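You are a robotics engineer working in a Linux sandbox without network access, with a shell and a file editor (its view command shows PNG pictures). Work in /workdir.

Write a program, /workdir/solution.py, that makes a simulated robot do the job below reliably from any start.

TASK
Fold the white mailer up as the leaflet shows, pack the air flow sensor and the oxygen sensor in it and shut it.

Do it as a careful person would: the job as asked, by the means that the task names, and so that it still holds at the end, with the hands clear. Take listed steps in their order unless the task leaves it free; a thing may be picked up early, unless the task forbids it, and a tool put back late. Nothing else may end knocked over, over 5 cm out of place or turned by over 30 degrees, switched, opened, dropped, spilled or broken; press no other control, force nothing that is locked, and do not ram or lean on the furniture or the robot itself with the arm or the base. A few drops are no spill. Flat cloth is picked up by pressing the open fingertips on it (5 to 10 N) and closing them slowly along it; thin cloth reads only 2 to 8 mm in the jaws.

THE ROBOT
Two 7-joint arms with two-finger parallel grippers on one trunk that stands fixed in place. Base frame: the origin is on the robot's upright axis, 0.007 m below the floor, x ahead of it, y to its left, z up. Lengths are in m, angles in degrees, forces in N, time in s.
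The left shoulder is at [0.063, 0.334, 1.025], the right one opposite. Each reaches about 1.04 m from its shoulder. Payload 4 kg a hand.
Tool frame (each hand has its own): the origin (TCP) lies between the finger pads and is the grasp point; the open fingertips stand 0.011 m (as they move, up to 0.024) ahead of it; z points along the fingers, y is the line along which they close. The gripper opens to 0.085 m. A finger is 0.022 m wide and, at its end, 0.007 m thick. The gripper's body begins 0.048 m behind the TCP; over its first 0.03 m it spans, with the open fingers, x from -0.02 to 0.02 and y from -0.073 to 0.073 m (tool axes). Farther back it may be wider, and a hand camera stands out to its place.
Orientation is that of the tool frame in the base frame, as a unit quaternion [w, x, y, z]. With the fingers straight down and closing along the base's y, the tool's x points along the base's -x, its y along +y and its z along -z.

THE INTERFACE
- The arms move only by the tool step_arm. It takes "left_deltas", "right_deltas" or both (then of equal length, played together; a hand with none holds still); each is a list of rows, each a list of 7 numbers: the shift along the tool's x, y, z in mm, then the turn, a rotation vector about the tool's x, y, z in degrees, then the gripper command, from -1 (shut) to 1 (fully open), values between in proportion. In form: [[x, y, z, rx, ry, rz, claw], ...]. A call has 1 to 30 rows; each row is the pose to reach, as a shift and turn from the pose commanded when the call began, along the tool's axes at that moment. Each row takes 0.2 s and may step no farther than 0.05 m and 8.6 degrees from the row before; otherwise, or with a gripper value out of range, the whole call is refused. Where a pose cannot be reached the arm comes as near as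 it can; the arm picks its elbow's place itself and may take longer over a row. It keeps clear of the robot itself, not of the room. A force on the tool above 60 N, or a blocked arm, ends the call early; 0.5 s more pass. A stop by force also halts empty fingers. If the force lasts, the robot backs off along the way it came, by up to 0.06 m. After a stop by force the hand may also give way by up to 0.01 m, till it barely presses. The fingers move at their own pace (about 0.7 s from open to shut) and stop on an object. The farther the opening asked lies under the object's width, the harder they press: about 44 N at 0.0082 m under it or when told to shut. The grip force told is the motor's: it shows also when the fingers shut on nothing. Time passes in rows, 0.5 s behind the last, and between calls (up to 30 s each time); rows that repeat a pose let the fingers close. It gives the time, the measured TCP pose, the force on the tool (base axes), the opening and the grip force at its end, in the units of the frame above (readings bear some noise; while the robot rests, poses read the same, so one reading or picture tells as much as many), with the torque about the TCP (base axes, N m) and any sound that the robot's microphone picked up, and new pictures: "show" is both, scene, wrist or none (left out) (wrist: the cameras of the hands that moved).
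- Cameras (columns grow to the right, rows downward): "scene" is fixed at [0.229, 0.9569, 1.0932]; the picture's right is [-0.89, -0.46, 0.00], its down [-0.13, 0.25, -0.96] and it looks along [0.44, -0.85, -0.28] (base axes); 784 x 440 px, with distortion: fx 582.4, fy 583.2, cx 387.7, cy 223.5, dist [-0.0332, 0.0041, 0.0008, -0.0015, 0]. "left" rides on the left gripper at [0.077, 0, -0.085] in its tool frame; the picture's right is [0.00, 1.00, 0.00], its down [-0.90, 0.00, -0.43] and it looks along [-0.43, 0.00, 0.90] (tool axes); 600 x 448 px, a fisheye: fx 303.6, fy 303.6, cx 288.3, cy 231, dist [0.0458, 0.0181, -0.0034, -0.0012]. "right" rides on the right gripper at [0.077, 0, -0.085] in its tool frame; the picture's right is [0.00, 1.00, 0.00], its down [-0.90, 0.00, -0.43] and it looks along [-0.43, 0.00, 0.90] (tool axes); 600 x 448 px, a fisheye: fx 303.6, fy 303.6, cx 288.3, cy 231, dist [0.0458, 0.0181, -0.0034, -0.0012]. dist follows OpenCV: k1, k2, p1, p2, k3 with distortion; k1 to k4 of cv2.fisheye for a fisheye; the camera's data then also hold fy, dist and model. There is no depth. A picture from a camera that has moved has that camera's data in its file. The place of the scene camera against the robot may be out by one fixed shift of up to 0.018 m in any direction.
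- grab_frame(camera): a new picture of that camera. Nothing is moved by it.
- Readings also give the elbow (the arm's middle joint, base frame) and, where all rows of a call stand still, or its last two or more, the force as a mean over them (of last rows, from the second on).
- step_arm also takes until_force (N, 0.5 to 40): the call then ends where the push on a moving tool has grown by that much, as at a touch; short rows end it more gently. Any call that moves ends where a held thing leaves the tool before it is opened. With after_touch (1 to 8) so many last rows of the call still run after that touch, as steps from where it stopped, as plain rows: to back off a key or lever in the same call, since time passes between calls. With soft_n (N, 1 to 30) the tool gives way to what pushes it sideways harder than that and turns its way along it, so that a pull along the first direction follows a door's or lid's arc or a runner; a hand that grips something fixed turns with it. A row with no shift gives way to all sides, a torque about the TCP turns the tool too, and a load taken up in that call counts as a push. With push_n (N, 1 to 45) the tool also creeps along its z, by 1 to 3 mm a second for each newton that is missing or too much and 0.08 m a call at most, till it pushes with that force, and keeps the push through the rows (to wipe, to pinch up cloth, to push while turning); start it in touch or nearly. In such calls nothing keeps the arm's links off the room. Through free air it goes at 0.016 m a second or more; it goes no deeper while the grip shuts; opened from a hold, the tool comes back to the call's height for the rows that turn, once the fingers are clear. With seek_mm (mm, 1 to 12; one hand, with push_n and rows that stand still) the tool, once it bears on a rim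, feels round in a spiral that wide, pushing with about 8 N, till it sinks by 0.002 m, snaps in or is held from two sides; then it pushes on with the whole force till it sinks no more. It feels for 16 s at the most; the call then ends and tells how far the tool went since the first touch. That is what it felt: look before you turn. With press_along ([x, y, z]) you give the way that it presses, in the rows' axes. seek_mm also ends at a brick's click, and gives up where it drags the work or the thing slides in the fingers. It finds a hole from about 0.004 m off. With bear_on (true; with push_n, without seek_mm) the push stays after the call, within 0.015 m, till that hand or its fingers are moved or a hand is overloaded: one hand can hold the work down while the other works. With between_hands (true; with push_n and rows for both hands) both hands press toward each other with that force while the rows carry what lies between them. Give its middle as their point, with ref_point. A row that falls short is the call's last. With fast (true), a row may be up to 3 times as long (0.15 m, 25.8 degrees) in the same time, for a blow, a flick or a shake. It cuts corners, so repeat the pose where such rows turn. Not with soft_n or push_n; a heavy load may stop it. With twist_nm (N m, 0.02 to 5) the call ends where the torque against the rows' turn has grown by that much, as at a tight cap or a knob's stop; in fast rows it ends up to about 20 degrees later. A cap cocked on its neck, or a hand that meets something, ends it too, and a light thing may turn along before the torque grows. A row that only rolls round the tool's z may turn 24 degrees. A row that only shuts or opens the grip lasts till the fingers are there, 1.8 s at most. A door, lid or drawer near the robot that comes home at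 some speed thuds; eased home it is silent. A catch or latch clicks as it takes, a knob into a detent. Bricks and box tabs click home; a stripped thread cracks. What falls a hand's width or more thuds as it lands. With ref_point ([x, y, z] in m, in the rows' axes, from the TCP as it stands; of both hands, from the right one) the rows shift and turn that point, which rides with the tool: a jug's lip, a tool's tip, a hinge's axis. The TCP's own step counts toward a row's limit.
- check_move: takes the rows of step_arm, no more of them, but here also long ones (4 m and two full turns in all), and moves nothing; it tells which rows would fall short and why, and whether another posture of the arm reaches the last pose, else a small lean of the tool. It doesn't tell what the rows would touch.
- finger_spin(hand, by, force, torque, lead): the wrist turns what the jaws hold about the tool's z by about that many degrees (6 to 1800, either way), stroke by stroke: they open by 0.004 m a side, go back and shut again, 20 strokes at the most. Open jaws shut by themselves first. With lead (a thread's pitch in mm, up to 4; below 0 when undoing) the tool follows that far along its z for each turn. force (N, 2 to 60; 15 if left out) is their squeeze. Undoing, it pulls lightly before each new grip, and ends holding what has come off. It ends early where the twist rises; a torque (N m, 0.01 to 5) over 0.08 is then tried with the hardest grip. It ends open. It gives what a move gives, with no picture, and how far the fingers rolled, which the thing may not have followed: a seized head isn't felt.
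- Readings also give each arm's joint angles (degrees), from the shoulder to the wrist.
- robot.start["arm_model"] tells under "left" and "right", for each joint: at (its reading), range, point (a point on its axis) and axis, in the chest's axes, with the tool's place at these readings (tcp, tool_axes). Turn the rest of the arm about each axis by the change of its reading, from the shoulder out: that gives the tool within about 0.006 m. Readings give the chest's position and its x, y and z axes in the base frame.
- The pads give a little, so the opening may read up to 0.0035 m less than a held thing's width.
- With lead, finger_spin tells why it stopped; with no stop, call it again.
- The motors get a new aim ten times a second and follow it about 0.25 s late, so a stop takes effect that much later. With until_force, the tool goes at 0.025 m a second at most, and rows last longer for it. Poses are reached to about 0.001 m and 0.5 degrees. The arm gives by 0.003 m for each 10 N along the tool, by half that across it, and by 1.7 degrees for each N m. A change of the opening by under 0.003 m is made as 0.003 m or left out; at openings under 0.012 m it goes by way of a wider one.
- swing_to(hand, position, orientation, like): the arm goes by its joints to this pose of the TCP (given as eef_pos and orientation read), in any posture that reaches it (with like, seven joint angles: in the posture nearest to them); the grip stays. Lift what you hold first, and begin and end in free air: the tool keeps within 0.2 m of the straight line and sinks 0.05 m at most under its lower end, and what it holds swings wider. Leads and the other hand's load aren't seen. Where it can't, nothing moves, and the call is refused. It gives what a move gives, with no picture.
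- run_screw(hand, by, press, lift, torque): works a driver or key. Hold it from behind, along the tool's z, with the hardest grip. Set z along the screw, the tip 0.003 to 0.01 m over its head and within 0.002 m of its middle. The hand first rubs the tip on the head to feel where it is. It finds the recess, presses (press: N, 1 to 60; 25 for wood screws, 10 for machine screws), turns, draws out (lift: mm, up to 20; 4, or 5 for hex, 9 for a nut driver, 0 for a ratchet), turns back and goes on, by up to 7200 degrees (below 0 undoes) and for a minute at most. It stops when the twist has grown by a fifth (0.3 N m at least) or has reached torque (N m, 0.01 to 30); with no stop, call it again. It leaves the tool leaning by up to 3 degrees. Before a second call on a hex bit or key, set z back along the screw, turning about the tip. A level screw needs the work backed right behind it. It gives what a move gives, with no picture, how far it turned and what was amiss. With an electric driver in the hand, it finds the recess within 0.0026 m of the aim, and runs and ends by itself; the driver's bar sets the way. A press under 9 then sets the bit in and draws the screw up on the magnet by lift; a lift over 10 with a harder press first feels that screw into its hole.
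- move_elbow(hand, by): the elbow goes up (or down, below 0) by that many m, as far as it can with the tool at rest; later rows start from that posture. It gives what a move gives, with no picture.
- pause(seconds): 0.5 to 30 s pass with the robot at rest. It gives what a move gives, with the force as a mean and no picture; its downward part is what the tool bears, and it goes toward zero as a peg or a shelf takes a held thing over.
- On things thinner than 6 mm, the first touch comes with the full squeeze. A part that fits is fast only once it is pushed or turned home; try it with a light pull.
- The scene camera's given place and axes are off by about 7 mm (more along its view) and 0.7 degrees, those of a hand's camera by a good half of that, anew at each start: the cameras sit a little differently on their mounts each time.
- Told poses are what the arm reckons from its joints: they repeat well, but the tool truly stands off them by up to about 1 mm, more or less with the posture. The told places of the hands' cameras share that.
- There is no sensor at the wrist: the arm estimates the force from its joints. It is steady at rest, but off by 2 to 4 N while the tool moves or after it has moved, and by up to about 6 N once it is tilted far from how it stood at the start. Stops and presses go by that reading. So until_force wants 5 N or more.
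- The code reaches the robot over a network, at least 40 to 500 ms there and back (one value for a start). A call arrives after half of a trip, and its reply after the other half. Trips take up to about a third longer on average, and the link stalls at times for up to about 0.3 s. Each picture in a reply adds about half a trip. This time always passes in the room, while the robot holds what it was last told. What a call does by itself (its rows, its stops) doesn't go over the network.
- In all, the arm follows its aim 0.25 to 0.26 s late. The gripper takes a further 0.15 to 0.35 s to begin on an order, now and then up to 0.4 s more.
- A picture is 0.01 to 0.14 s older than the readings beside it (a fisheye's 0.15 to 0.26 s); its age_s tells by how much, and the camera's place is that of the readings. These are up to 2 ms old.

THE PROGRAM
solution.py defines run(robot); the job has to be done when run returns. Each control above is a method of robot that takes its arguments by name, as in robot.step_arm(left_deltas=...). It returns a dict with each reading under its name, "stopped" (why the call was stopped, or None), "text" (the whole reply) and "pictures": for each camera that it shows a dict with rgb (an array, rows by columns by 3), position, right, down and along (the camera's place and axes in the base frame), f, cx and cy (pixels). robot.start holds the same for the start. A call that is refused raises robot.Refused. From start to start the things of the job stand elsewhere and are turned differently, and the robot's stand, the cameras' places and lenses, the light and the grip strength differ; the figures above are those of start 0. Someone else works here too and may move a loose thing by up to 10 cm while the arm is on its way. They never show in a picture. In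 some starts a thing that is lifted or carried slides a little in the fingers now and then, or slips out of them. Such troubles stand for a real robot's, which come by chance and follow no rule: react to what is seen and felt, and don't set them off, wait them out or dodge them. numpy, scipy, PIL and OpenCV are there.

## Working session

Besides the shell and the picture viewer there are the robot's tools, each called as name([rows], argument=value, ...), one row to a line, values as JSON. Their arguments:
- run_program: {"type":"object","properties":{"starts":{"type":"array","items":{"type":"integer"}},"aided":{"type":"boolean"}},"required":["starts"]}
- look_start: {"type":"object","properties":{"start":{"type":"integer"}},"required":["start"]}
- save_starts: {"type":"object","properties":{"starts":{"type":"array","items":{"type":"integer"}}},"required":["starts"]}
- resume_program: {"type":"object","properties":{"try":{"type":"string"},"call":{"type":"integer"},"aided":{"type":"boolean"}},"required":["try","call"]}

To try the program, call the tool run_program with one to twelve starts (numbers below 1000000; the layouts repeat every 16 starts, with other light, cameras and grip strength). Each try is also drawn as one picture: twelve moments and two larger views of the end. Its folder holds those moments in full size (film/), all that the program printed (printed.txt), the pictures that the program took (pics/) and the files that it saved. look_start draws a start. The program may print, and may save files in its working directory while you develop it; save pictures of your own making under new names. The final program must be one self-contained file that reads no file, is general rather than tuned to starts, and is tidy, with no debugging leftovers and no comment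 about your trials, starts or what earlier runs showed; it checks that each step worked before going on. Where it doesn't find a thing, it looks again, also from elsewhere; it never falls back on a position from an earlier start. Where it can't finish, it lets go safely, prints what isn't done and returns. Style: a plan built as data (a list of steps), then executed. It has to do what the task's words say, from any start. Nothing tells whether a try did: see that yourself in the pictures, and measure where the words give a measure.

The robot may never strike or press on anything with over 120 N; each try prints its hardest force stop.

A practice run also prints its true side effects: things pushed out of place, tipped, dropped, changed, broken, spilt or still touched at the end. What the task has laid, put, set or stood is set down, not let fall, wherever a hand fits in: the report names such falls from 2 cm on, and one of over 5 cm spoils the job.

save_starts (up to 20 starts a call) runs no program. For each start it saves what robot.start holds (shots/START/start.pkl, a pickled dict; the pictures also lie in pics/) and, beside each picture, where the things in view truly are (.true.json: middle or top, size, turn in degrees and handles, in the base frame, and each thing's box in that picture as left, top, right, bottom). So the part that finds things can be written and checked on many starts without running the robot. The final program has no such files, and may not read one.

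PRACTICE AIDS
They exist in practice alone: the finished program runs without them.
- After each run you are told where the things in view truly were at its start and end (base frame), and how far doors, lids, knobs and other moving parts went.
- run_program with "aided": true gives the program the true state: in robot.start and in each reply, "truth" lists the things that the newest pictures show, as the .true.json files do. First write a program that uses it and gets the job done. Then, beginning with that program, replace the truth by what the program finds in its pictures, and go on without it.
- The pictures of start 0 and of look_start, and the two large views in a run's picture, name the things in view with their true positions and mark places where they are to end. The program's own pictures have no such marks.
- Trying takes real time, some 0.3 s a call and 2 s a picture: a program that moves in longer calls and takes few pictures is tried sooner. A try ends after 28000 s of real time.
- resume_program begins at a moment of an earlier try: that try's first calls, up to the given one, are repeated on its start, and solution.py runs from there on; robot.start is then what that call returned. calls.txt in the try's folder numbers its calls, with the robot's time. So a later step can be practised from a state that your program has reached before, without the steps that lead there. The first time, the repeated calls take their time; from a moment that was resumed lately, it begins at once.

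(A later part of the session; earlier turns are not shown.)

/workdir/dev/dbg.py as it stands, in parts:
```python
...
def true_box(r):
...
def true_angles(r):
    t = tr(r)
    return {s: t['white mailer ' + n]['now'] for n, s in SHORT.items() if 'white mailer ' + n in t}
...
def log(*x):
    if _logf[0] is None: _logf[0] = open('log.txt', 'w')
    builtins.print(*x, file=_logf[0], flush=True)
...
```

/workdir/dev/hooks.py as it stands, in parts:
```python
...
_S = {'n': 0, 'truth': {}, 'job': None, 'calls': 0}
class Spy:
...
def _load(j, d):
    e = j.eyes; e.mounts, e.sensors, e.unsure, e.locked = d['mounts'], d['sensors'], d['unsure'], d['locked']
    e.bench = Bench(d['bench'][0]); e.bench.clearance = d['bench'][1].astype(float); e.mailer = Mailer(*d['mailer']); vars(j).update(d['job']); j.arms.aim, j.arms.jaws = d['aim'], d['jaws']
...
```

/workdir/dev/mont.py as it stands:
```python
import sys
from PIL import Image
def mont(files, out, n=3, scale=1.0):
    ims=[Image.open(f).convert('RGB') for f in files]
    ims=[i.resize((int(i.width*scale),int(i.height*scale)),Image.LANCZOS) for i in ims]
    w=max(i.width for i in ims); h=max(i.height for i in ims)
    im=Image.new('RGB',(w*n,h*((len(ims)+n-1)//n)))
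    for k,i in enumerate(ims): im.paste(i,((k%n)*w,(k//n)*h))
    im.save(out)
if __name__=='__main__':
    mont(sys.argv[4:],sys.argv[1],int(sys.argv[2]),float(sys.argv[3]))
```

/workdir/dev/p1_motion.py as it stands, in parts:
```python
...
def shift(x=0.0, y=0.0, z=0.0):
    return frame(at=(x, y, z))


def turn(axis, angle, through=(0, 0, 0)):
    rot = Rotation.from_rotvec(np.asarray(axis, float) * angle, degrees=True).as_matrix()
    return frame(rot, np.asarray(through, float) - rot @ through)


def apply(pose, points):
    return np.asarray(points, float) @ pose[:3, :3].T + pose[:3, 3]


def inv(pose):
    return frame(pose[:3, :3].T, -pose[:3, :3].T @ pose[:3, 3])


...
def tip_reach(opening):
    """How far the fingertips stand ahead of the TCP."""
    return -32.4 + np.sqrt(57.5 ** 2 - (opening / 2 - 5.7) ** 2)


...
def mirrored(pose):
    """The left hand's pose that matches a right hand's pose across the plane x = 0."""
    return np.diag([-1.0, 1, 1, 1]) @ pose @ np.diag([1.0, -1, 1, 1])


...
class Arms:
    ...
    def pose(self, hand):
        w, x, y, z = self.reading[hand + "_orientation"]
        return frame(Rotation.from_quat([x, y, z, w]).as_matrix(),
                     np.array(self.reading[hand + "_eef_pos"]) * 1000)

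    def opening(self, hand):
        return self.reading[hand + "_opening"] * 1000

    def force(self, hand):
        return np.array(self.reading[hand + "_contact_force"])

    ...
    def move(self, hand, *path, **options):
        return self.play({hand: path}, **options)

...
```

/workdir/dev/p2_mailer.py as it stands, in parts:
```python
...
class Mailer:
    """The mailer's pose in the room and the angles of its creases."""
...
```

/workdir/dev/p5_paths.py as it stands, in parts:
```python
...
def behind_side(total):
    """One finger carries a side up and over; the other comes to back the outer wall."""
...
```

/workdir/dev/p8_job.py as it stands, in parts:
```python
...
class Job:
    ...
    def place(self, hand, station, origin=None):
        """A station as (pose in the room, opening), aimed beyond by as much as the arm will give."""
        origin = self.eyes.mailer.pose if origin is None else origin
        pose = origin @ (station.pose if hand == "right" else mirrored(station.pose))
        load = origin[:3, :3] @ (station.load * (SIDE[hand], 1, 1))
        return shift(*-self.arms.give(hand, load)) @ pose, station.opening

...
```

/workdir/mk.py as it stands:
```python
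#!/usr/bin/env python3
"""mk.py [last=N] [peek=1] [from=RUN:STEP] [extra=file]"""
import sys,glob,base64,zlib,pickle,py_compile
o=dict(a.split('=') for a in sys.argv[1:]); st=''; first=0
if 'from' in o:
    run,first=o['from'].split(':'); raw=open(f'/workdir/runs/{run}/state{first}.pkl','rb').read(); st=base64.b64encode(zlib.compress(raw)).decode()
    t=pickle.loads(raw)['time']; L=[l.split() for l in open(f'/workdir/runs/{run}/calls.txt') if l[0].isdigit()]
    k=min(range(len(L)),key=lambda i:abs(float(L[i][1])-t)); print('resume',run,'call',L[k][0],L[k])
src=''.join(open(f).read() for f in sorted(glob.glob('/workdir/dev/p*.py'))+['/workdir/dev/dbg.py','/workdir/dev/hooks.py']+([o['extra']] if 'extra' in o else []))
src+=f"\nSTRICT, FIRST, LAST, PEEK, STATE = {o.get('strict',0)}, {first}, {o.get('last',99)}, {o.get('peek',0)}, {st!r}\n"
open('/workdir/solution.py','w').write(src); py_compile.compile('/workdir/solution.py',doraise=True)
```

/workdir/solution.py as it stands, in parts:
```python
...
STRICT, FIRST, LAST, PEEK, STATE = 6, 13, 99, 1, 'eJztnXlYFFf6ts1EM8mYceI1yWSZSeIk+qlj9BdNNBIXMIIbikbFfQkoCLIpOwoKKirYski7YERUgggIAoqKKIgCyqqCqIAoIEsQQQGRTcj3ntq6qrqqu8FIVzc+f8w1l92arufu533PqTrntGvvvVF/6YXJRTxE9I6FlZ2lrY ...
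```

```bash
cd /workdir && tail -14 runs/035*/calls.txt | head -8; cat > tmp/x1.py <<'E'
def run(robot):
    j = _S['job'] = Job(Spy(robot)); a = j.arms; aim = dict(a.aim)
    _load(j, pickle.loads(zlib.decompress(base64.b64decode(STATE)))); a.aim = aim; a.jaws = dict(left=0, right=0)
    j.eyes.mailer = Mailer(shift(554.3, -0.6, 743) @ turn(Z, -90.8))
    for t in range(30, 251, 10):
        s = a.move('left', j.place('left', behind_side(t)), show='wrist'); T = true_angles(a.reading); w = a.opening('left')
        tips = apply(mirrored(inv(true_box(a.reading)) @ a.pose('left')), [(0, k * w / 2, tip_reach(w)) for k in (1, -1)])[:, [0, 2]]
        log(t, [round(T.get(k, -99)) for k in ('Lo', 'Lt', 'Li', 'eLF', 'eLB')], tips.ravel(), a.force('left'), s)
E
./mk.py from=034_start11:13 extra=tmp/x1.py
```

```text
247 466.1 s grab_frame
248 468.6 s step_arm
249 472.1 s step_arm
250 473.4 s step_arm
251 474.6 s step_arm
252 481.8 s step_arm
253 483.8 s step_arm
254 485.4 s step_arm
resume 034_start11 call 220 ['220', '421.0', 's', 'pause']
```

resume_program(try="035_start11", call=251, aided=true)

```text
start 11: the program ran to its end; ended at 503 s after 23 calls; force stops 0; side effects: return box right front ear is still touched; return box right back ear is still touched; return box left side is still touched; return box left inner is still touched; picture: runs/036_start11/film.png
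truly, at the start (base frame, m): white mailer middle [0.566, 0.042, 0.743], turned 68.0 degrees; air flow sensor middle [0.637, -0.221, 0.75], turned 104.0 degrees; white mailer inside top [0.562, 0.044, 0.744], turned 68.0 degrees; oxygen sensor middle [0.591, 0.412, 0.752], turned -102.0 degrees; white mailer right lid wing middle [0.454, 0.189, 0.743], turned to 0.0 degrees (shut 90.0, open 0.0); white mailer right back ear middle [0.532, 0.167, 0.743], turned to 0.0 degrees (shut 90.0, open 0.0); white mailer right wall top middle [0.621, 0.176, 0.743], turned to -0.0 degrees (shut 90.0, open 0.0); white mailer right inner wall middle [0.633, 0.205, 0.743], turned to -0.0 degrees (shut 90.0, open 0.0); white mailer right outer wall middle [0.609, 0.146, 0.743], turned to -0.0 degrees (shut 90.0, open 0.0); white mailer lid middle [0.418, 0.103, 0.743], turned to -0.0 degrees (shut 90.0, open 0.0); white mailer back wall middle [0.491, 0.073, 0.743], turned to -0.0 degrees (shut 90.0, open 0.0); white mailer tuck flap middle [0.349, 0.132, 0.743], turned to -0.0 degrees (shut 90.0, open 0.0); white mailer right front ear middle [0.678, 0.107, 0.743], turned to -0.0 degrees (shut 90.0, open 0.0); white mailer left lid wing middle [0.383, 0.017, 0.743], turned to 0.0 degrees (shut 90.0, open 0.0); white mailer left back ear middle [0.454, -0.022, 0.743], turned to 0.0 degrees (shut 90.0, open 0.0); white mailer front wall middle [0.64, 0.012, 0.743], turned to 0.0 degrees (shut 90.0, open 0.0)
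truly, at the end (base frame, m): white mailer middle [0.554, -0.001, 0.743], turned -90.0 degrees; air flow sensor middle [0.693, -0.354, 0.75], turned 101.0 degrees; white mailer inside top [0.558, -0.001, 0.744], turned -90.0 degrees; oxygen sensor middle [0.591, 0.412, 0.752], turned -102.0 degrees; white mailer left inner wall middle [0.554, 0.065, 0.773], turned to 58.4 degrees (shut 90.0, open 0.0); white mailer left outer wall middle [0.555, 0.082, 0.772], turned to 90.3 degrees (shut 90.0, open 0.0); white mailer left front ear middle [0.524, 0.079, 0.771], turned to 89.8 degrees (shut 90.0, open 0.0); white mailer left wall top middle [0.555, 0.079, 0.8], turned to 99.1 degrees (shut 90.0, open 0.0); white mailer right front ear middle [0.523, -0.08, 0.771], turned to 89.9 degrees (shut 90.0, open 0.0); white mailer right back ear middle [0.583, -0.081, 0.771], turned to 89.9 degrees (shut 90.0, open 0.0); white mailer right outer wall middle [0.553, -0.113, 0.743], turned to 0.9 degrees (shut 90.0, open 0.0); white mailer right wall top middle [0.553, -0.146, 0.744], turned to 0.5 degrees (shut 90.0, open 0.0); white mailer front wall middle [0.501, 0.0, 0.771], turned to 87.1 degrees (shut 90.0, open 0.0); white mailer right lid wing middle [0.607, -0.094, 0.851], turned to -1.0 degrees (shut 90.0, open 0.0); white mailer back wall middle [0.606, -0.001, 0.772], turned to 88.6 degrees (shut 90.0, open 0.0); white mailer left lid wing middle [0.608, 0.092, 0.851], turned to 1.0 degrees (shut 90.0, open 0.0)
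truly, parts that move: white mailer right lid wing turns from 90 (shut) to 0 (open) degrees: 0 at the start, -1 to 0 on the way, -1 at the end; white mailer right back ear turns from 90 (shut) to 0 (open) degrees: 0 at the start, 0 to 90.4 on the way, 89.9 at the end; white mailer right wall top turns from 90 (shut) to 0 (open) degrees: -0 at the start, -0.2 to 0.5 on the way, 0.5 at the end; white mailer right inner wall turns from 90 (shut) to 0 (open) degrees: -0 at the start, -0 to 0.3 on the way, 0.3 at the end; white mailer right outer wall turns from 90 (shut) to 0 (open) degrees: -0 at the start, -0 to 1.8 on the way, 0.9 at the end; white mailer lid turns from 90 (shut) to 0 (open) degrees: -0 at the start, -0 to 1.1 on the way, 1 at the end; white mailer back wall turns from 90 (shut) to 0 (open) degrees: -0 at the start, -0 to 88.6 on the way, 88.6 at the end; white mailer tuck flap turns from 90 (shut) to 0 (open) degrees: -0 at the start, -0 to 0.5 on the way, 0.5 at the end
```

```bash
cd /workdir && cat runs/036*/log.txt; python3 dev/mont.py tmp/m.png 4 0.6 $(ls runs/036*/pics/*left.png | tail -16 | awk 'NR%2')
```

```text
30 [19, 9, 8, -99, -99] [184.4  31.8 184.4  31.8] [-0.6  2.  -0.6] None
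40 [27, 8, 8, 77, -99] [177.4  46.7 177.4  46.7] [-1.   1.6 -1.1] None
50 [30, 15, 13, 78, -99] [167.2  61.9 167.2  61.9] [-0.9  3.6 -2.3] None
60 [37, 20, 12, -99, -99] [154.9  75.  162.6  65.8] [-1.4  2.4 -0.5] None
70 [52, 15, 8, -99, -99] [139.5  85.1 154.6  67.1] [-2.4  2.3  0.5] None
80 [61, 14, 7, 86, -99] [123.   92.8 145.8  65.4] [-0.9  4.3 -0.2] None
90 [72, 14, 6, 87, 88] [105.5  98.1 136.   61.6] [-0.6  3.1  0.3] None
100 [82, 12, 6, 88, 89] [ 87.7 100.5 128.5  55.4] [-2.2  2.4  1. ] None
110 [90, 12, 5, 90, 90] [ 75.   99.2 126.3  47.6] [-1.2  2.4  1. ] None
120 [90, 17, 9, 90, 90] [ 67.8  96.8 121.1  47.3] [-1.8  3.1  0.4] None
130 [90, 23, 12, 90, 90] [ 59.9  93.9 115.5  46.9] [-1.1  3.2  1.4] None
140 [90, 33, 13, 90, 90] [ 51.3  90.6 109.   46.2] [-1.3  4.7  2.3] None
150 [90, 44, 13, 90, 90] [ 42.9  85.3 102.3  43.2] [-1.6  3.9  1.7] None
160 [90, 55, 12, 90, 90] [37.1 78.5 97.4 43.4] [-1.   2.7  1.4] None
170 [90, 66, 11, 90, 90] [33.4 70.7 93.9 42.1] [-1.7  3.5  1. ] None
180 [90, 76, 11, 90, 90] [31.  61.9 90.6 39.7] [-0.1  2.6  1.5] None
190 [90, 86, 10, 90, 90] [29.9 53.1 87.4 33.1] [0.1 3.3 2.6] None
200 [90, 97, 10, 90, 90] [30.6 43.6 85.8 25.7] [1.  0.6 2.3] None
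210 [90, 99, 16, 90, 90] [33.4 35.9 85.1 20.3] [0.8 2.5 3.9] None
220 [90, 99, 27, 90, 90] [37.4 28.4 84.8 15. ] [-0.9  1.   3.1] None
230 [90, 99, 36, 90, 90] [42.4 22.3 84.2 11.7] [0.5 0.6 2.2] None
240 [90, 99, 47, 90, 90] [48.8 16.1 84.7 10.1] [-0.7  0.3  2.7] None
250 [90, 99, 58, 90, 90] [56.5  9.7 84.7  7.3] [ 0.3 -0.2  3.6] None
```

```bash
cd /workdir && ls && wc -l dev/p*.py && cat mk.py && cat show.sh
```

```text
__pycache__
dev
mk.py
mk.sh
pics
runs
shots
show.sh
solution.py
start0
tmp
  313 dev/p1_motion.py
  126 dev/p2_mailer.py
  170 dev/p3_sight.py
  146 dev/p4_bench.py
  183 dev/p5_paths.py
   92 dev/p6_push.py
   73 dev/p7_eyes.py
  525 dev/p8_job.py
 1628 total
#!/usr/bin/env python3
"""mk.py [last=N] [peek=1] [from=RUN:STEP] [extra=file]"""
import sys,glob,base64,zlib,pickle,py_compile
o=dict(a.split('=') for a in sys.argv[1:]); st=''; first=0
if 'from' in o:
    run,first=o['from'].split(':'); raw=open(f'/workdir/runs/{run}/state{first}.pkl','rb').read(); st=base64.b64encode(zlib.compress(raw)).decode()
    t=pickle.loads(raw)['time']; L=[l.split() for l in open(f'/workdir/runs/{run}/calls.txt') if l[0].isdigit()]
    k=min(range(len(L)),key=lambda i:abs(float(L[i][1])-t)); print('resume',run,'call',L[k][0],L[k])
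src=''.join(open(f).read() for f in sorted(glob.glob('/workdir/dev/p*.py'))+['/workdir/dev/dbg.py','/workdir/dev/hooks.py']+([o['extra']] if 'extra' in o else []))
src+=f"\nSTRICT, FIRST, LAST, PEEK, STATE = {o.get('strict',0)}, {first}, {o.get('last',99)}, {o.get('peek',0)}, {st!r}\n"
open('/workdir/solution.py','w').write(src); py_compile.compile('/workdir/solution.py',doraise=True)
#!/bin/bash
cd /workdir; n=${R:-$(ls runs | tail -1 | cut -c1-3)}
for d in runs/${n}_*; do echo "== $d $(tail -1 $d/calls.txt)"; cat $d/log.txt | grep -v '^touch' | sed -n "/^STEP ${S:-.*} /,\$p" | grep -E "${G:-.}" | cut -c1-${W:-230} | tail -${T:-25}; done
p=$(ls runs/${n}_*/pics/*.png 2>/dev/null | grep -v '/000_' | tail -${N:-6}); [ -n "$p" ] && python3 dev/mont.py tmp/m.png 3 0.65 $p
```

```bash
cd /workdir && cat dev/p1*.py dev/p2*.py dev/p3*.py
```

```text
from functools import partial
from typing import NamedTuple

import cv2
import numpy as np
from scipy import ndimage, optimize
from scipy.spatial.transform import Rotation

HANDS = ("left", "right")
X, Y, Z = np.eye(3)


# ---------------------------------------------------------------- geometry (mm, degrees)

def sin(a):
    return np.sin(np.radians(a))


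def cos(a):
    return np.cos(np.radians(a))


def wrap(a):
    return (a + 180.0) % 360.0 - 180.0


def heading(v):
    return float(np.degrees(np.arctan2(v[1], v[0])))


def unit(v):
    v = np.asarray(v, float)
    return v / np.linalg.norm(v, axis=-1, keepdims=True)


def frame(rot=None, at=(0, 0, 0)):
    pose = np.eye(4)
    if rot is not None:
        pose[:3, :3] = rot
    pose[:3, 3] = at
    return pose


def shift(x=0.0, y=0.0, z=0.0):
    return frame(at=(x, y, z))


def turn(axis, angle, through=(0, 0, 0)):
    rot = Rotation.from_rotvec(np.asarray(axis, float) * angle, degrees=True).as_matrix()
    return frame(rot, np.asarray(through, float) - rot @ through)


def apply(pose, points):
    return np.asarray(points, float) @ pose[:3, :3].T + pose[:3, 3]


def inv(pose):
    return frame(pose[:3, :3].T, -pose[:3, :3].T @ pose[:3, 3])


def rotvec(pose):
    return Rotation.from_matrix(pose[:3, :3]).as_rotvec(degrees=True)


def apart(a, b):
    """The distance and the angle between two poses."""
    step = inv(a) @ b
    return float(np.linalg.norm(step[:3, 3])), float(np.linalg.norm(rotvec(step)))


def blend(a, b, share):
    step = inv(a) @ b
    return a @ shift(*step[:3, 3] * share) @ turn(rotvec(step), share)


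def tip_reach(opening):
    """How far the fingertips stand ahead of the TCP."""
    return -32.4 + np.sqrt(57.5 ** 2 - (opening / 2 - 5.7) ** 2)


def upright(camera_side):
    """Fingers straight down, with the hand's camera toward that heading."""
    return turn(Z, camera_side) @ turn(X, 180)


def leaning(camera_side, *leans):
    """An upright hand whose wrist is then leant, for each (heading, angle), toward that heading."""
    pose = upright(camera_side)
    for toward, angle in leans:
        pose = turn((-sin(toward), cos(toward), 0), angle) @ pose
    return pose


def tips_at(point, attitude, opening=0.0, spot=(0, 0, 0)):
    """The TCP pose that brings a spot of the fingers (tool axes, from between the tips) to a point."""
    return shift(*point) @ attitude @ shift(-spot[0], -spot[1], -spot[2] - tip_reach(opening))


def mirrored(pose):
    """The left hand's pose that matches a right hand's pose across the plane x = 0."""
    return np.diag([-1.0, 1, 1, 1]) @ pose @ np.diag([1.0, -1, 1, 1])


def sweep(a, b, extra_roll=0.0):
    """Poses on the straight line from a to b that tilt the shortest way and roll as they go."""
    step = inv(a) @ b
    axis = np.cross(Z, step[:3, 2])
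    tilt = axis / max(np.linalg.norm(axis), 1e-9) * np.degrees(np.arccos(np.clip(step[2, 2], -1, 1)))
    roll = heading((turn(tilt, -1) @ step)[:, 0]) + extra_roll
    count = int(max(np.linalg.norm(step[:3, 3]) / 45, np.hypot(roll, np.linalg.norm(tilt)) / 8.2)) + 1
    return [a @ shift(*step[:3, 3] * s) @ turn(tilt, s) @ turn(Z, roll * s) for s in np.arange(1, count + 1) / count]


# ---------------------------------------------------------------- the arms

class Chain:
    """One arm's kinematics, to tell beforehand whether it can follow a path."""

    def __init__(self, model, chest):
        self.zero = np.array(model["at"], float)
        self.limits = np.array(model["range"], float)
        self.points = apply(chest, np.array(model["point"]) * 1000)
        self.axes = unit(model["axis"]) @ chest[:3, :3].T
        self.tool = chest @ frame(Rotation.from_matrix(np.array(model["tool_axes"]).T).as_matrix(),
                                  np.array(model["tcp"]) * 1000)

    def forward(self, joints):
        pose, points, axes = np.eye(4), [], []
        turns = Rotation.from_rotvec(self.axes * (joints - self.zero)[:, None], degrees=True).as_matrix()
        for point, axis, rot in zip(self.points, self.axes, turns):
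            points.append(apply(pose, point))
            axes.append(pose[:3, :3] @ axis)
            pose = pose @ frame(rot, point - rot @ point)
        return pose @ self.tool, np.array(points), np.array(axes)

    def solve(self, goal, joints):
        """Joint angles near the given ones that reach the goal, or None."""
        middle, half = self.limits.mean(1), np.ptp(self.limits, axis=1) / 2
        for _ in range(15):
            pose, points, axes = self.forward(joints)
            error = np.r_[(goal[:3, 3] - pose[:3, 3]) / 300, np.radians(pose[:3, :3] @ rotvec(inv(pose) @ goal))]
            if np.linalg.norm(error) < 3e-3:
                return joints
            jacobian = np.vstack([np.cross(axes, pose[:3, 3] - points).T / 300, axes.T])
            eased = jacobian / (1 + 30 * ((joints - middle) / half) ** 40)
            step = eased.T @ np.linalg.solve(jacobian @ eased.T + 1e-4 * np.eye(6), error)
            joints = np.clip(joints + np.degrees(step) * min(1, 0.3 / np.abs(step).max()), *self.limits.T)
        return None

    def margin(self, path, joints):
        """The least room that any joint has left along the path; below 0 where it can't be followed."""
        least = np.inf
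        for pose in path:
            joints = self.solve(pose, joints)
            if joints is None:
                return -1.0
            least = min(least, np.abs(joints[:, None] - self.limits).min())
        return least


class Trouble(Exception):
    """A step did not come out as it should."""


class Arms:
    """Moves the hands through absolute poses and keeps the newest readings."""

    def __init__(self, robot):
        self.robot = robot
        self.reading = robot.start
        self.aim = {hand: self.pose(hand) for hand in HANDS}
        self.jaws = {hand: min(self.opening(hand), 85.0) for hand in HANDS}
        self.bearing = set()
        self.clicks = 0
        chest = frame(Rotation.from_matrix(np.array(robot.start["chest axes"]).T).as_matrix(),
                      np.array(robot.start["chest position"]) * 1000)
        self.chain = {hand: Chain(robot.start["arm_model"][hand], chest) for hand in HANDS}

    def call(self, control, **arguments):
        self.reading = getattr(self.robot, control)(**arguments)
        self.clicks += "click" in self.reading["text"]

    def pose(self, hand):
        w, x, y, z = self.reading[hand + "_orientation"]
        return frame(Rotation.from_quat([x, y, z, w]).as_matrix(),
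                     np.array(self.reading[hand + "_eef_pos"]) * 1000)

    def opening(self, hand):
        return self.reading[hand + "_opening"] * 1000

    def force(self, hand):
        return np.array(self.reading[hand + "_contact_force"])

    def joints(self, hand):
        return np.array(self.reading[hand + "_joint angles"])

    def shoulder(self, hand):
        return self.chain[hand].points[1]

    def balls(self, hand):
        """Balls (x, y, z, radius) that cover a hand and its forearm."""
        half = self.opening(hand) / 2
        tip = tip_reach(2 * half)
        rods = [((0, 0, -100), (0, 0, -330), 46), ((84, 0, -100), (50, 0, -150), 26), ((20, -30, -76), (20, 30, -76), 17)]
        for s in (-1, 1):
            rods += [((0, s * (half + 17), tip - 47), (0, s * 50, -80), 21), ((50, s * 25, -155), (50, 0, -155), 28)]
            for x in (-1, 1):
                rods += [((6 * x, s * (half + 4), tip - 4), (6 * x, s * (half + 6), tip - 36), 11),
                         ((12 * x, s * (half + 7), tip - 45), (12 * x, s * 13, -78), 15)]
        balls = np.vstack([np.linspace((*a, r), (*b, r), 7) for a, b, r in rods])
        balls[:, :3] = apply(self.pose(hand), balls[:, :3])
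        return np.vstack([balls, np.linspace(balls[6], (*np.multiply(self.reading[hand + "_elbow"], 1000), 55), 8)])

    def rows(self, paths, speed, spin):
        """Cuts paths of equally many (pose, opening) stations into rows."""
        rows = {hand: [] for hand in paths}
        last = {hand: (self.aim[hand], self.jaws[hand]) for hand in paths}
        for stations in zip(*paths.values()):
            goal = {hand: s if isinstance(s, tuple) else (s, last[hand][1]) for hand, s in zip(paths, stations)}
            gaps = np.array([apart(last[hand][0], goal[hand][0]) for hand in paths])
            count = max(1, int(np.ceil((gaps / (speed * 0.2, spin * 0.2)).max() - 1e-6)))
            for hand in paths:
                (a, jaw_a), (b, jaw_b) = last[hand], goal[hand]
                rows[hand] += [(blend(a, b, s), jaw_a + (jaw_b - jaw_a) * s) for s in np.arange(1, count + 1) / count]
            last = goal
        return rows

    def play(self, paths, speed=240.0, spin=42.0, **options):
        """Runs the hands along their paths together. Returns why it was stopped, or None."""
        rows = self.rows(paths, speed, spin)
        for first in range(0, len(next(iter(rows.values()))), 30):
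            deltas = {}
            for hand in rows:
                steps = [(inv(self.aim[hand]) @ pose, jaw) for pose, jaw in rows[hand][first:first + 30]]
                deltas[hand + "_deltas"] = [[*map(float, step[:3, 3]), *map(float, rotvec(step)),
                                             float(np.clip(jaw / 42.5 - 1, -1, 1))] for step, jaw in steps]
            self.call("step_arm", **deltas, **options)
            stopped = self.reading["stopped"]
            for hand in rows:
                self.aim[hand], self.jaws[hand] = rows[hand][first:first + 30][-1]
                distance, angle = apart(self.aim[hand], self.pose(hand))
                load = np.linalg.norm(self.force(hand))
                if not stopped and (distance > 10 + 0.8 * load or angle > 4 + 0.1 * load):
                    stopped = f"the {hand} hand fell short"
            if stopped:
                for hand in rows:
                    self.aim[hand] = self.pose(hand)
                return stopped
        return None

    def move(self, hand, *path, **options):
        return self.play({hand: path}, **options)

    def rest(self, seconds):
        self.call("pause", seconds=seconds)

    def route(self, hand, stations, then=()):
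        """Rows through free air that roll the way round that suits the wrist, also for the poses that follow."""
        rows = [(self.aim[hand], self.jaws[hand])]
        poses = [s[0] if isinstance(s, tuple) else s for s in (*stations, *then)]
        for k, station in enumerate(stations):
            start, jaw = rows[-1]
            ways = [sweep(start, poses[k], extra) for extra in (0, 360, -360)]
            way = ways[0]
            if apart(start, poses[k])[1] > 20:
                before = [pose for pose, _ in rows]
                after = [pose for a, b in zip(poses[k:], poses[k + 1:]) for pose in sweep(a, b)]
                way = max(ways, key=lambda w: min(self.chain[hand].margin(before + w[::2] + after, self.joints(hand)), 12)
                          - len(w) / 20)
            rows += zip(way, np.linspace(jaw, station[1] if isinstance(station, tuple) else jaw, len(way) + 1)[1:])
        return rows[1:]

    def travel(self, paths, then=(), **options):
        """Takes one hand or both through free air."""
        routes = {hand: self.route(hand, stations, then) for hand, stations in paths.items()}
        count = max(map(len, routes.values()))
        stopped = self.play({hand: rows + rows[-1:] * (count - len(rows)) for hand, rows in routes.items()}, **options)
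        if stopped:
            raise Trouble(f"a hand was held up on its way ({stopped})")

    def swing(self, hand, pose, like=None):
        x, y, z, w = Rotation.from_matrix(pose[:3, :3]).as_quat()
        options = {} if like is None else {"like": [float(a) for a in like]}
        self.call("swing_to", hand=hand, position=[float(v) / 1000 for v in pose[:3, 3]],
                  orientation=[float(v) for v in (w, x, y, z)], **options)
        self.aim[hand] = self.pose(hand)

    def set_elbow(self, hand, height):
        """Brings the elbow to about this height over the shoulder."""
        by = self.shoulder(hand)[2] + height - self.reading[hand + "_elbow"][2] * 1000
        if abs(by) > 30:
            self.call("move_elbow", hand=hand, by=float(by) / 1000)

    def give(self, hand, force):
        """How far the hand yields to a force on it."""
        pose, points, axes = self.chain[hand].forward(self.joints(hand))
        levers = np.cross(axes[:4], pose[:3, 3] - points[:4])
        return levers.T @ levers @ force / 1.23e6 + 0.33 * np.asarray(force)

    def bear(self, hand, force):
        """Presses straight down and keeps pressing while the other hand works."""
        way = -unit(self.give(hand, Z))
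        self.move(hand, self.aim[hand], self.aim[hand], push_n=float(-force * way[2]), bear_on=True,
                  press_along=[float(v) for v in way @ self.aim[hand][:3, :3]])
        self.aim[hand] = shift(*-self.give(hand, force * Z)) @ self.pose(hand)
        self.bearing.add(hand)

    def ease(self, hand):
        """Takes the press off a hand, without dragging what it bears on."""
        if hand in self.bearing:
            self.bearing.remove(hand)
            self.move(hand, self.pose(hand), shift(z=10) @ self.pose(hand), shift(z=10) @ self.pose(hand), speed=60)
            self.aim[hand] = self.pose(hand)


# ---------------------------------------------------------------- the mailer
# Its frame: origin in the middle of the floor panel, x to the right, y toward the lid, z up.

CARD = 1.5            # half the card's thickness
HALF_DEPTH = 51.5     # from the middle to the creases of the front and back wall
HALF_WIDTH = 83.3     # from the middle to the creases of the side walls
HEIGHT = 58.2
RIM = 6.6             # the strip between a side's outer and inner wall
EAR_CREASE = 80.0
WING_CREASE = 72.3
LID_LENGTH = 99.6
SIDE = {"left": -1, "right": 1}


def cut_pattern():
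    """Each panel's parent, a point on its crease, the crease's axis and the panel's flat outline."""
    def both(half):
        return half + [(-x, y) for x, y in reversed(half)]

    lid = HALF_DEPTH + HEIGHT
    flap = lid + LID_LENGTH
    rim = HALF_WIDTH + HEIGHT
    inner = rim + RIM
    ear = [(80, 55), (124, 55), (127.4, 58.4), (127.4, 91.6), (102.5, 106), (80, 108.2)]
    panels = {
        "floor": (None, None, None, both([(HALF_WIDTH, -HALF_DEPTH), (HALF_WIDTH, HALF_DEPTH)])),
        "front": ("floor", (0, -HALF_DEPTH, 0), -X,
                  both([(80, -HALF_DEPTH), (80, -lid), (10.5, -lid), (8.5, -103.5), (3.5, -99.5)])),
        "back": ("floor", (0, HALF_DEPTH, 0), X, both([(80, HALF_DEPTH), (80, lid)])),
        "lid": ("back", (0, lid, 0), X, both([(WING_CREASE, lid), (WING_CREASE, flap)])),
        "flap": ("lid", (0, flap, 0), X, both([(67.5, flap), (67.5, 239), (64.8, 249), (58, 257), (47, 260.7)])),
    }
    for side, s in SIDE.items():
        for name, parent, crease, outline in (
                ("front ear", "front", EAR_CREASE, [(x, -y) for x, y in ear]),
                ("back ear", "back", EAR_CREASE, ear),
                ("outer", "floor", HALF_WIDTH, [(HALF_WIDTH, -53), (rim, -53), (rim, 53), (HALF_WIDTH, 53)]),
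                ("rim", side + " outer", rim, [(rim, -49), (inner, -49), (inner, 49), (rim, 49)]),
                ("inner", side + " rim", inner, [(inner, -49), (204.2, -46), (204.2, -9.5), (206.6, -9), (206.6, 9),
                                                 (204.2, 9.5), (204.2, 46), (inner, 49)]),
                ("wing", "lid", WING_CREASE, [(WING_CREASE, 112), (83, 114.5), (94, 120.5), (108, 134.6),
                                              (121, 154.2), (121, 185.2), (WING_CREASE, 202.7)])):
            panels[f"{side} {name}"] = (parent, (s * crease, 0, 0), -s * Y, [(s * x, y) for x, y in outline])
    return panels


PANELS = cut_pattern()


def panel_pose(name, angles):
    """What carries a panel's flat outline to its place, with the creases folded by these angles."""
    parent, through, axis, _ = PANELS[name]
    if parent is None:
        return np.eye(4)
    return panel_pose(parent, angles) @ turn(axis, angles.get(name, 0.0), through)


def chart_pattern():
    chart = np.full((800, 880), 255, np.uint8)
    for k, (*_, outline) in enumerate(PANELS.values()):
        cv2.fillPoly(chart, [np.int32(np.round(np.add(outline, (220, 125)) * 2))], k)
    return chart


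CHART = chart_pattern()


def panel_at(points):
    """The number of the panel at these points of the flat blank; 255 beside it."""
    cells = np.clip((points[..., :2] + (220, 125)) * 2 + 0.5, 0, (879, 799)).astype(int)
    return CHART[cells[..., 1], cells[..., 0]]


def trace_edges(spacing=5.0):
    """Points along the panels' outlines, on both faces: panel, place, outward normal, and whether it is a cut."""
    found = []
    for k, (*_, outline) in enumerate(PANELS.values()):
        corners = np.c_[outline, np.zeros(len(outline))]
        for a, b in zip(corners, np.roll(corners, -1, 0)):
            normal = np.cross(unit(b - a), Z)
            normal *= -1 if panel_at((a + b) / 2 + 1.5 * normal) == k else 1
            count = int(np.linalg.norm(b - a) / spacing)
            found += [(k, a + (b - a) * (i + 0.5) / count + face * Z, normal)
                      for i in range(count) for face in (CARD, -CARD)]
    panel, place, normal = map(np.array, zip(*found))
    return panel, place, normal, panel_at(place + normal) == 255


EDGE_PANEL, EDGE_PLACE, EDGE_NORMAL, EDGE_IS_CUT = trace_edges()


class Mailer:
    """The mailer's pose in the room and the angles of its creases."""

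    def __init__(self, pose, angles=None):
        self.pose = pose
        self.angles = {name: 0.0 for name in PANELS} | (angles or {})
        poses = {}
        for name, (parent, through, axis, _) in PANELS.items():
            poses[name] = poses[parent] @ turn(axis, self.angles[name], through) if parent else pose
        self.panels = np.array(list(poses.values()))

    @property
    def is_flat(self):
        return not any(self.angles.values())

    def bent(self, angles):
        return Mailer(self.pose, self.angles | angles)

    def edges(self, which=slice(None)):
        """Places, outward normals and face normals of edge points."""
        poses = self.panels[EDGE_PANEL[which]]
        turned = poses[:, :3, :3] @ np.stack([EDGE_PLACE[which], EDGE_NORMAL[which]], -1)
        return turned[..., 0] + poses[:, :3, 3], turned[..., 1], poses[:, :3, 2] * np.sign(EDGE_PLACE[which, 2:])

    def first_hit(self, eye, points):
        """The share of the way from the eye to each point at which that ray first meets card."""
        nearest = np.full(len(points), np.inf)
        for k, pose in enumerate(self.panels):
            start, rays = apply(inv(pose), eye), (points - eye) @ pose[:3, :3]
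            share = (np.sign(start[2]) * CARD - start[2]) / (rays[:, 2] + 1e-9)
            hit = (share > 0) & (panel_at(start + rays * share[:, None]) == k)
            nearest[hit] = np.minimum(nearest, share)[hit]
        return nearest


# ---------------------------------------------------------------- seeing the mailer

class View:
    """A picture from a hand's camera. The mount corrects the place that is told for that camera."""

    def __init__(self, hand, picture, mount, balls):
        self.hand = hand
        self.lens = picture
        axes = np.c_[picture["right"], picture["down"], picture["along"]]
        self.pose = frame(Rotation.from_matrix(axes).as_matrix(), np.multiply(picture["position"], 1000)) @ mount
        self.colour = cv2.GaussianBlur(np.float32(picture["rgb"]), (0, 0), 0.7)
        self.white = self.colour[..., 2].copy()    # card is far bluer than wood and than its own cut edges
        self.balls = balls[np.linalg.norm(balls[:, :3] - self.eye, axis=1) > balls[:, 3] + 15]

    @property
    def eye(self):
        return self.pose[:3, 3]

    def pixels(self, points):
        local = apply(inv(self.pose), points)
        aside = np.hypot(local[..., 0], local[..., 1]) + 1e-9
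        angle = np.minimum(np.arctan2(aside, local[..., 2]), 1.6)
        scale = angle * np.polyval([*self.lens["dist"][::-1], 1], angle ** 2) / aside
        return local[..., :2] * scale[..., None] * (self.lens["f"], self.lens["fy"]) + (self.lens["cx"], self.lens["cy"])

    def read(self, image, points):
        pixels = self.pixels(points)
        return ndimage.map_coordinates(image, [pixels[..., 1], pixels[..., 0]], order=1, mode="nearest")

    def shows(self, points):
        """Whether these points lie in the picture and clear of the robot."""
        pixels, size = self.pixels(points), np.array(self.white.shape[::-1])
        rays, centres = unit(points - self.eye), self.balls[:, :3] - self.eye
        grazing = np.sqrt((centres ** 2).sum(1) - self.balls[:, 3] ** 2)
        return (((pixels > 4) & (pixels < size - 5)).all(-1) & (rays @ self.pose[:3, 2] > cos(56))
                & (rays @ centres.T < grazing).all(-1))

    def marks(self, mailer, bench, panels=range(len(PANELS))):
        """The edge points that should show as steps from light to dark: numbers, places, and a pixel along and across."""
        place, normal, face = mailer.edges()
        ray = place - self.eye
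        distance = np.linalg.norm(ray, axis=1)
        pixel = distance[:, None] / self.lens["f"]
        cut_shows = EDGE_IS_CUT & ((ray * normal).sum(1) < 0)
        along = np.cross(normal, face)
        across = unit(np.cross(along, ray))
        slant = (across * np.where(cut_shows[:, None], -face, normal)).sum(1)
        across *= np.sign(slant)[:, None] * pixel
        which = np.flatnonzero((cut_shows | ((ray * face).sum(1) < 0)) & np.isin(EDGE_PANEL, panels))
        which = which[self.shows(place[which])]
        light, here, dark = mailer.first_hit(self.eye, np.vstack([(place + k * across)[which] for k in (-2.5, 0, 3)])
                                             ).reshape(3, -1)
        against_bench = np.isinf(dark) & bench.lies_behind(self.eye, place[which])
        wide_cut = (cut_shows & (np.abs(slant) * 2 * CARD > 1.3 * pixel[:, 0]))[which]
        which = which[(here > 1 - 2 / distance[which]) & np.isfinite(light) & (wide_cut | against_bench)]
        return which, place[which], (along * pixel)[which], across[which]

    def steps(self, place, across):
        """How clearly, from 0 to 1, the picture turns from light to dark across these places."""
        light, dark = self.read(self.white, place - across), self.read(self.white, place + across)
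        return np.clip((light - dark) / (light + dark + 10) * 5 - 0.3, 0, 1)

    def offsets(self, place, along, across, span):
        """How many pixels from each mark its edge is found, looking so many to each side; NaN where there is none."""
        ks = np.arange(-span - 2, span + 3.0)
        line = place[:, None] + across[:, None] * ks[:, None]
        profile = sum(self.read(self.white, line + k * along[:, None]) for k in (-1.5, 0, 1.5)) / 3
        fall = (profile[:, :-2] - profile[:, 2:]) / (profile.max(1, keepdims=True) + 5)
        before, peak, after = fall[:, :-2], fall[:, 1:-1], fall[:, 2:]
        merit = peak * ((peak >= before) & (peak > after) & (peak > 0.09)) * np.exp(-0.5 * (ks[2:-2] / span) ** 2)
        exact = ks[2:-2] + 0.5 * (after - before) / np.maximum(2 * peak - before - after, 1e-6)
        return np.where(merit.max(1) > 0, exact[np.arange(len(place)), merit.argmax(1)], np.nan)


def search_pose(views, mailer, bench, span, turns):
    """The likeliest poses of the mailer within so many mm (x and y of the room) and degrees."""
    middle = apply(mailer.pose, (0, 50, 0))
    marks = [view.marks(mailer, bench) for view in views]
    if mailer.is_flat:
        outline = np.flatnonzero((panel_at(EDGE_PLACE + 6 * EDGE_NORMAL) == 255) & (EDGE_PLACE[:, 2] > 0))
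        place, normal, _ = mailer.edges(outline)
        marks = [(outline, place, None, normal)] * len(views)

    def ranked(centre, reach, step):
        xs, ys, yaws = (c + np.arange(-(r // s), r // s + 1) * s for c, r, s in zip(centre, reach, (step, step, step / 3)))
        shifts = np.array([(x, y, 0) for x in xs for y in ys])[:, None]
        score = np.zeros((len(yaws), len(shifts)))
        for view, (_, place, _, across) in zip(views, marks):
            some = slice(None, None, len(place) // 70 + 1)
            for k, yaw in enumerate(yaws):
                spin = turn(Z, yaw, middle)
                score[k] += view.steps(apply(spin, place[some]) + shifts, 0.8 * step * unit(across[some]) @ spin[:3, :3].T).sum(1)
        score = score.reshape(len(yaws), len(xs), len(ys))
        peaks = np.argwhere(score == ndimage.maximum_filter(score, 3))
        return sorted(((score[k, i, j], (xs[i], ys[j], yaws[k])) for k, i, j in peaks), reverse=True)

    found = [ranked(guess, (18, 18, 6), 6)[0] for _, guess in ranked((0, 0, 0), (*span, turns), 18)[:8]]
    found = [ranked(guess, (6, 6, 2), 3)[0] for _, guess in found]
    x, y, yaw = max(found)[1]
    return Mailer(shift(x, y) @ turn(Z, yaw, middle) @ mailer.pose, mailer.angles)


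def carried_by(name):
    """The numbers of a panel and of all that hang on it."""
    return [list(PANELS).index(name)] + [k for child in PANELS if PANELS[child][0] == name for k in carried_by(child)]


def search_angle(views, mailer, bench, name):
    """The mailer with one crease at the angle that the pictures bear out best."""
    def score(trial):
        total = -abs(trial.angles[name] - mailer.angles[name]) / 30
        for view in views:
            _, place, _, across = view.marks(trial, bench, carried_by(name))
            total += (view.steps(place, 1.8 * across) - 0.35).sum()
        return total

    return max((mailer.bent({name: angle}) for angle in np.arange(-10, 125, 1.5)), key=score)


def fit_mailer(views, mailer, bench, slack, spans=(7, 4, 2, 2)):
    """Lays the mailer's edges onto those in the pictures.

    slack names what may change, and by about how much: x, y, z, yaw, creases, and the hands' camera mounts.
    Returns the mailer, and for each panel how many of its marks were looked for and how many were found.
    """
    names = [name for name in slack if name not in HANDS]
    cameras = [name for name in slack if name in HANDS]
    scale = np.r_[[slack[name] for name in names], [slack[hand] * s for hand in cameras for s in (1, 1, 1, .1, .1, .1)]]
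    told = [view.pose for view in views]

    def state(values):
        change = dict(zip(names, values))
        pose = shift(*(change.get(k, 0) for k in "xyz")) @ mailer.pose @ turn(Z, change.get("yaw", 0))
        for hand, error in zip(cameras, values[len(names):].reshape(-1, 6)):
            for view, place in zip(views, told):
                if view.hand == hand:
                    view.pose = place @ shift(*error[:3]) @ turn(error[3:], 1)
        return Mailer(pose, {name: angle + change.get(name, 0) for name, angle in mailer.angles.items()})

    def match(trial, span):
        """For each edge that is found, the plane through it and the eye, in the camera's axes."""
        matches, tally = [], np.zeros((2, len(PANELS)))
        for view in views:
            which, place, along, across = view.marks(trial, bench)
            offset = view.offsets(place, along, across, span)
            ok = np.isfinite(offset)
            plane = np.cross(along, place + across * offset[:, None] - view.eye)[ok]
            matches.append((which[ok], unit(plane) @ view.pose[:3, :3]))
            tally += [np.bincount(EDGE_PANEL[w], minlength=len(PANELS)) for w in (which, which[np.abs(offset) < 1.6])]
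        return matches, tally

    def misfit(values):
        trial = state(values)
        return np.concatenate([(unit(apply(inv(view.pose), trial.edges(which)[0])) * plane).sum(1) * view.lens["f"]
                               for view, (which, plane) in zip(views, matches)])

    values = np.zeros(len(scale))
    for span in spans:
        matches, _ = match(state(values), span)
        error = misfit(values)
        slope = np.array([(misfit(values + nudge) - error) / 0.01 for nudge in np.eye(len(scale)) * 0.01]).T
        step = np.zeros(len(scale))
        for width in np.geomspace(span, span / 4, 6):
            weighted = slope.T / (1 + ((error + slope @ step) / width) ** 2)
            step = -np.linalg.solve(weighted @ slope + np.diag(scale ** -2.0), weighted @ error + values / scale ** 2)
        values = values + step
    fitted = state(values)
    return fitted, match(fitted, 2)[1]
```

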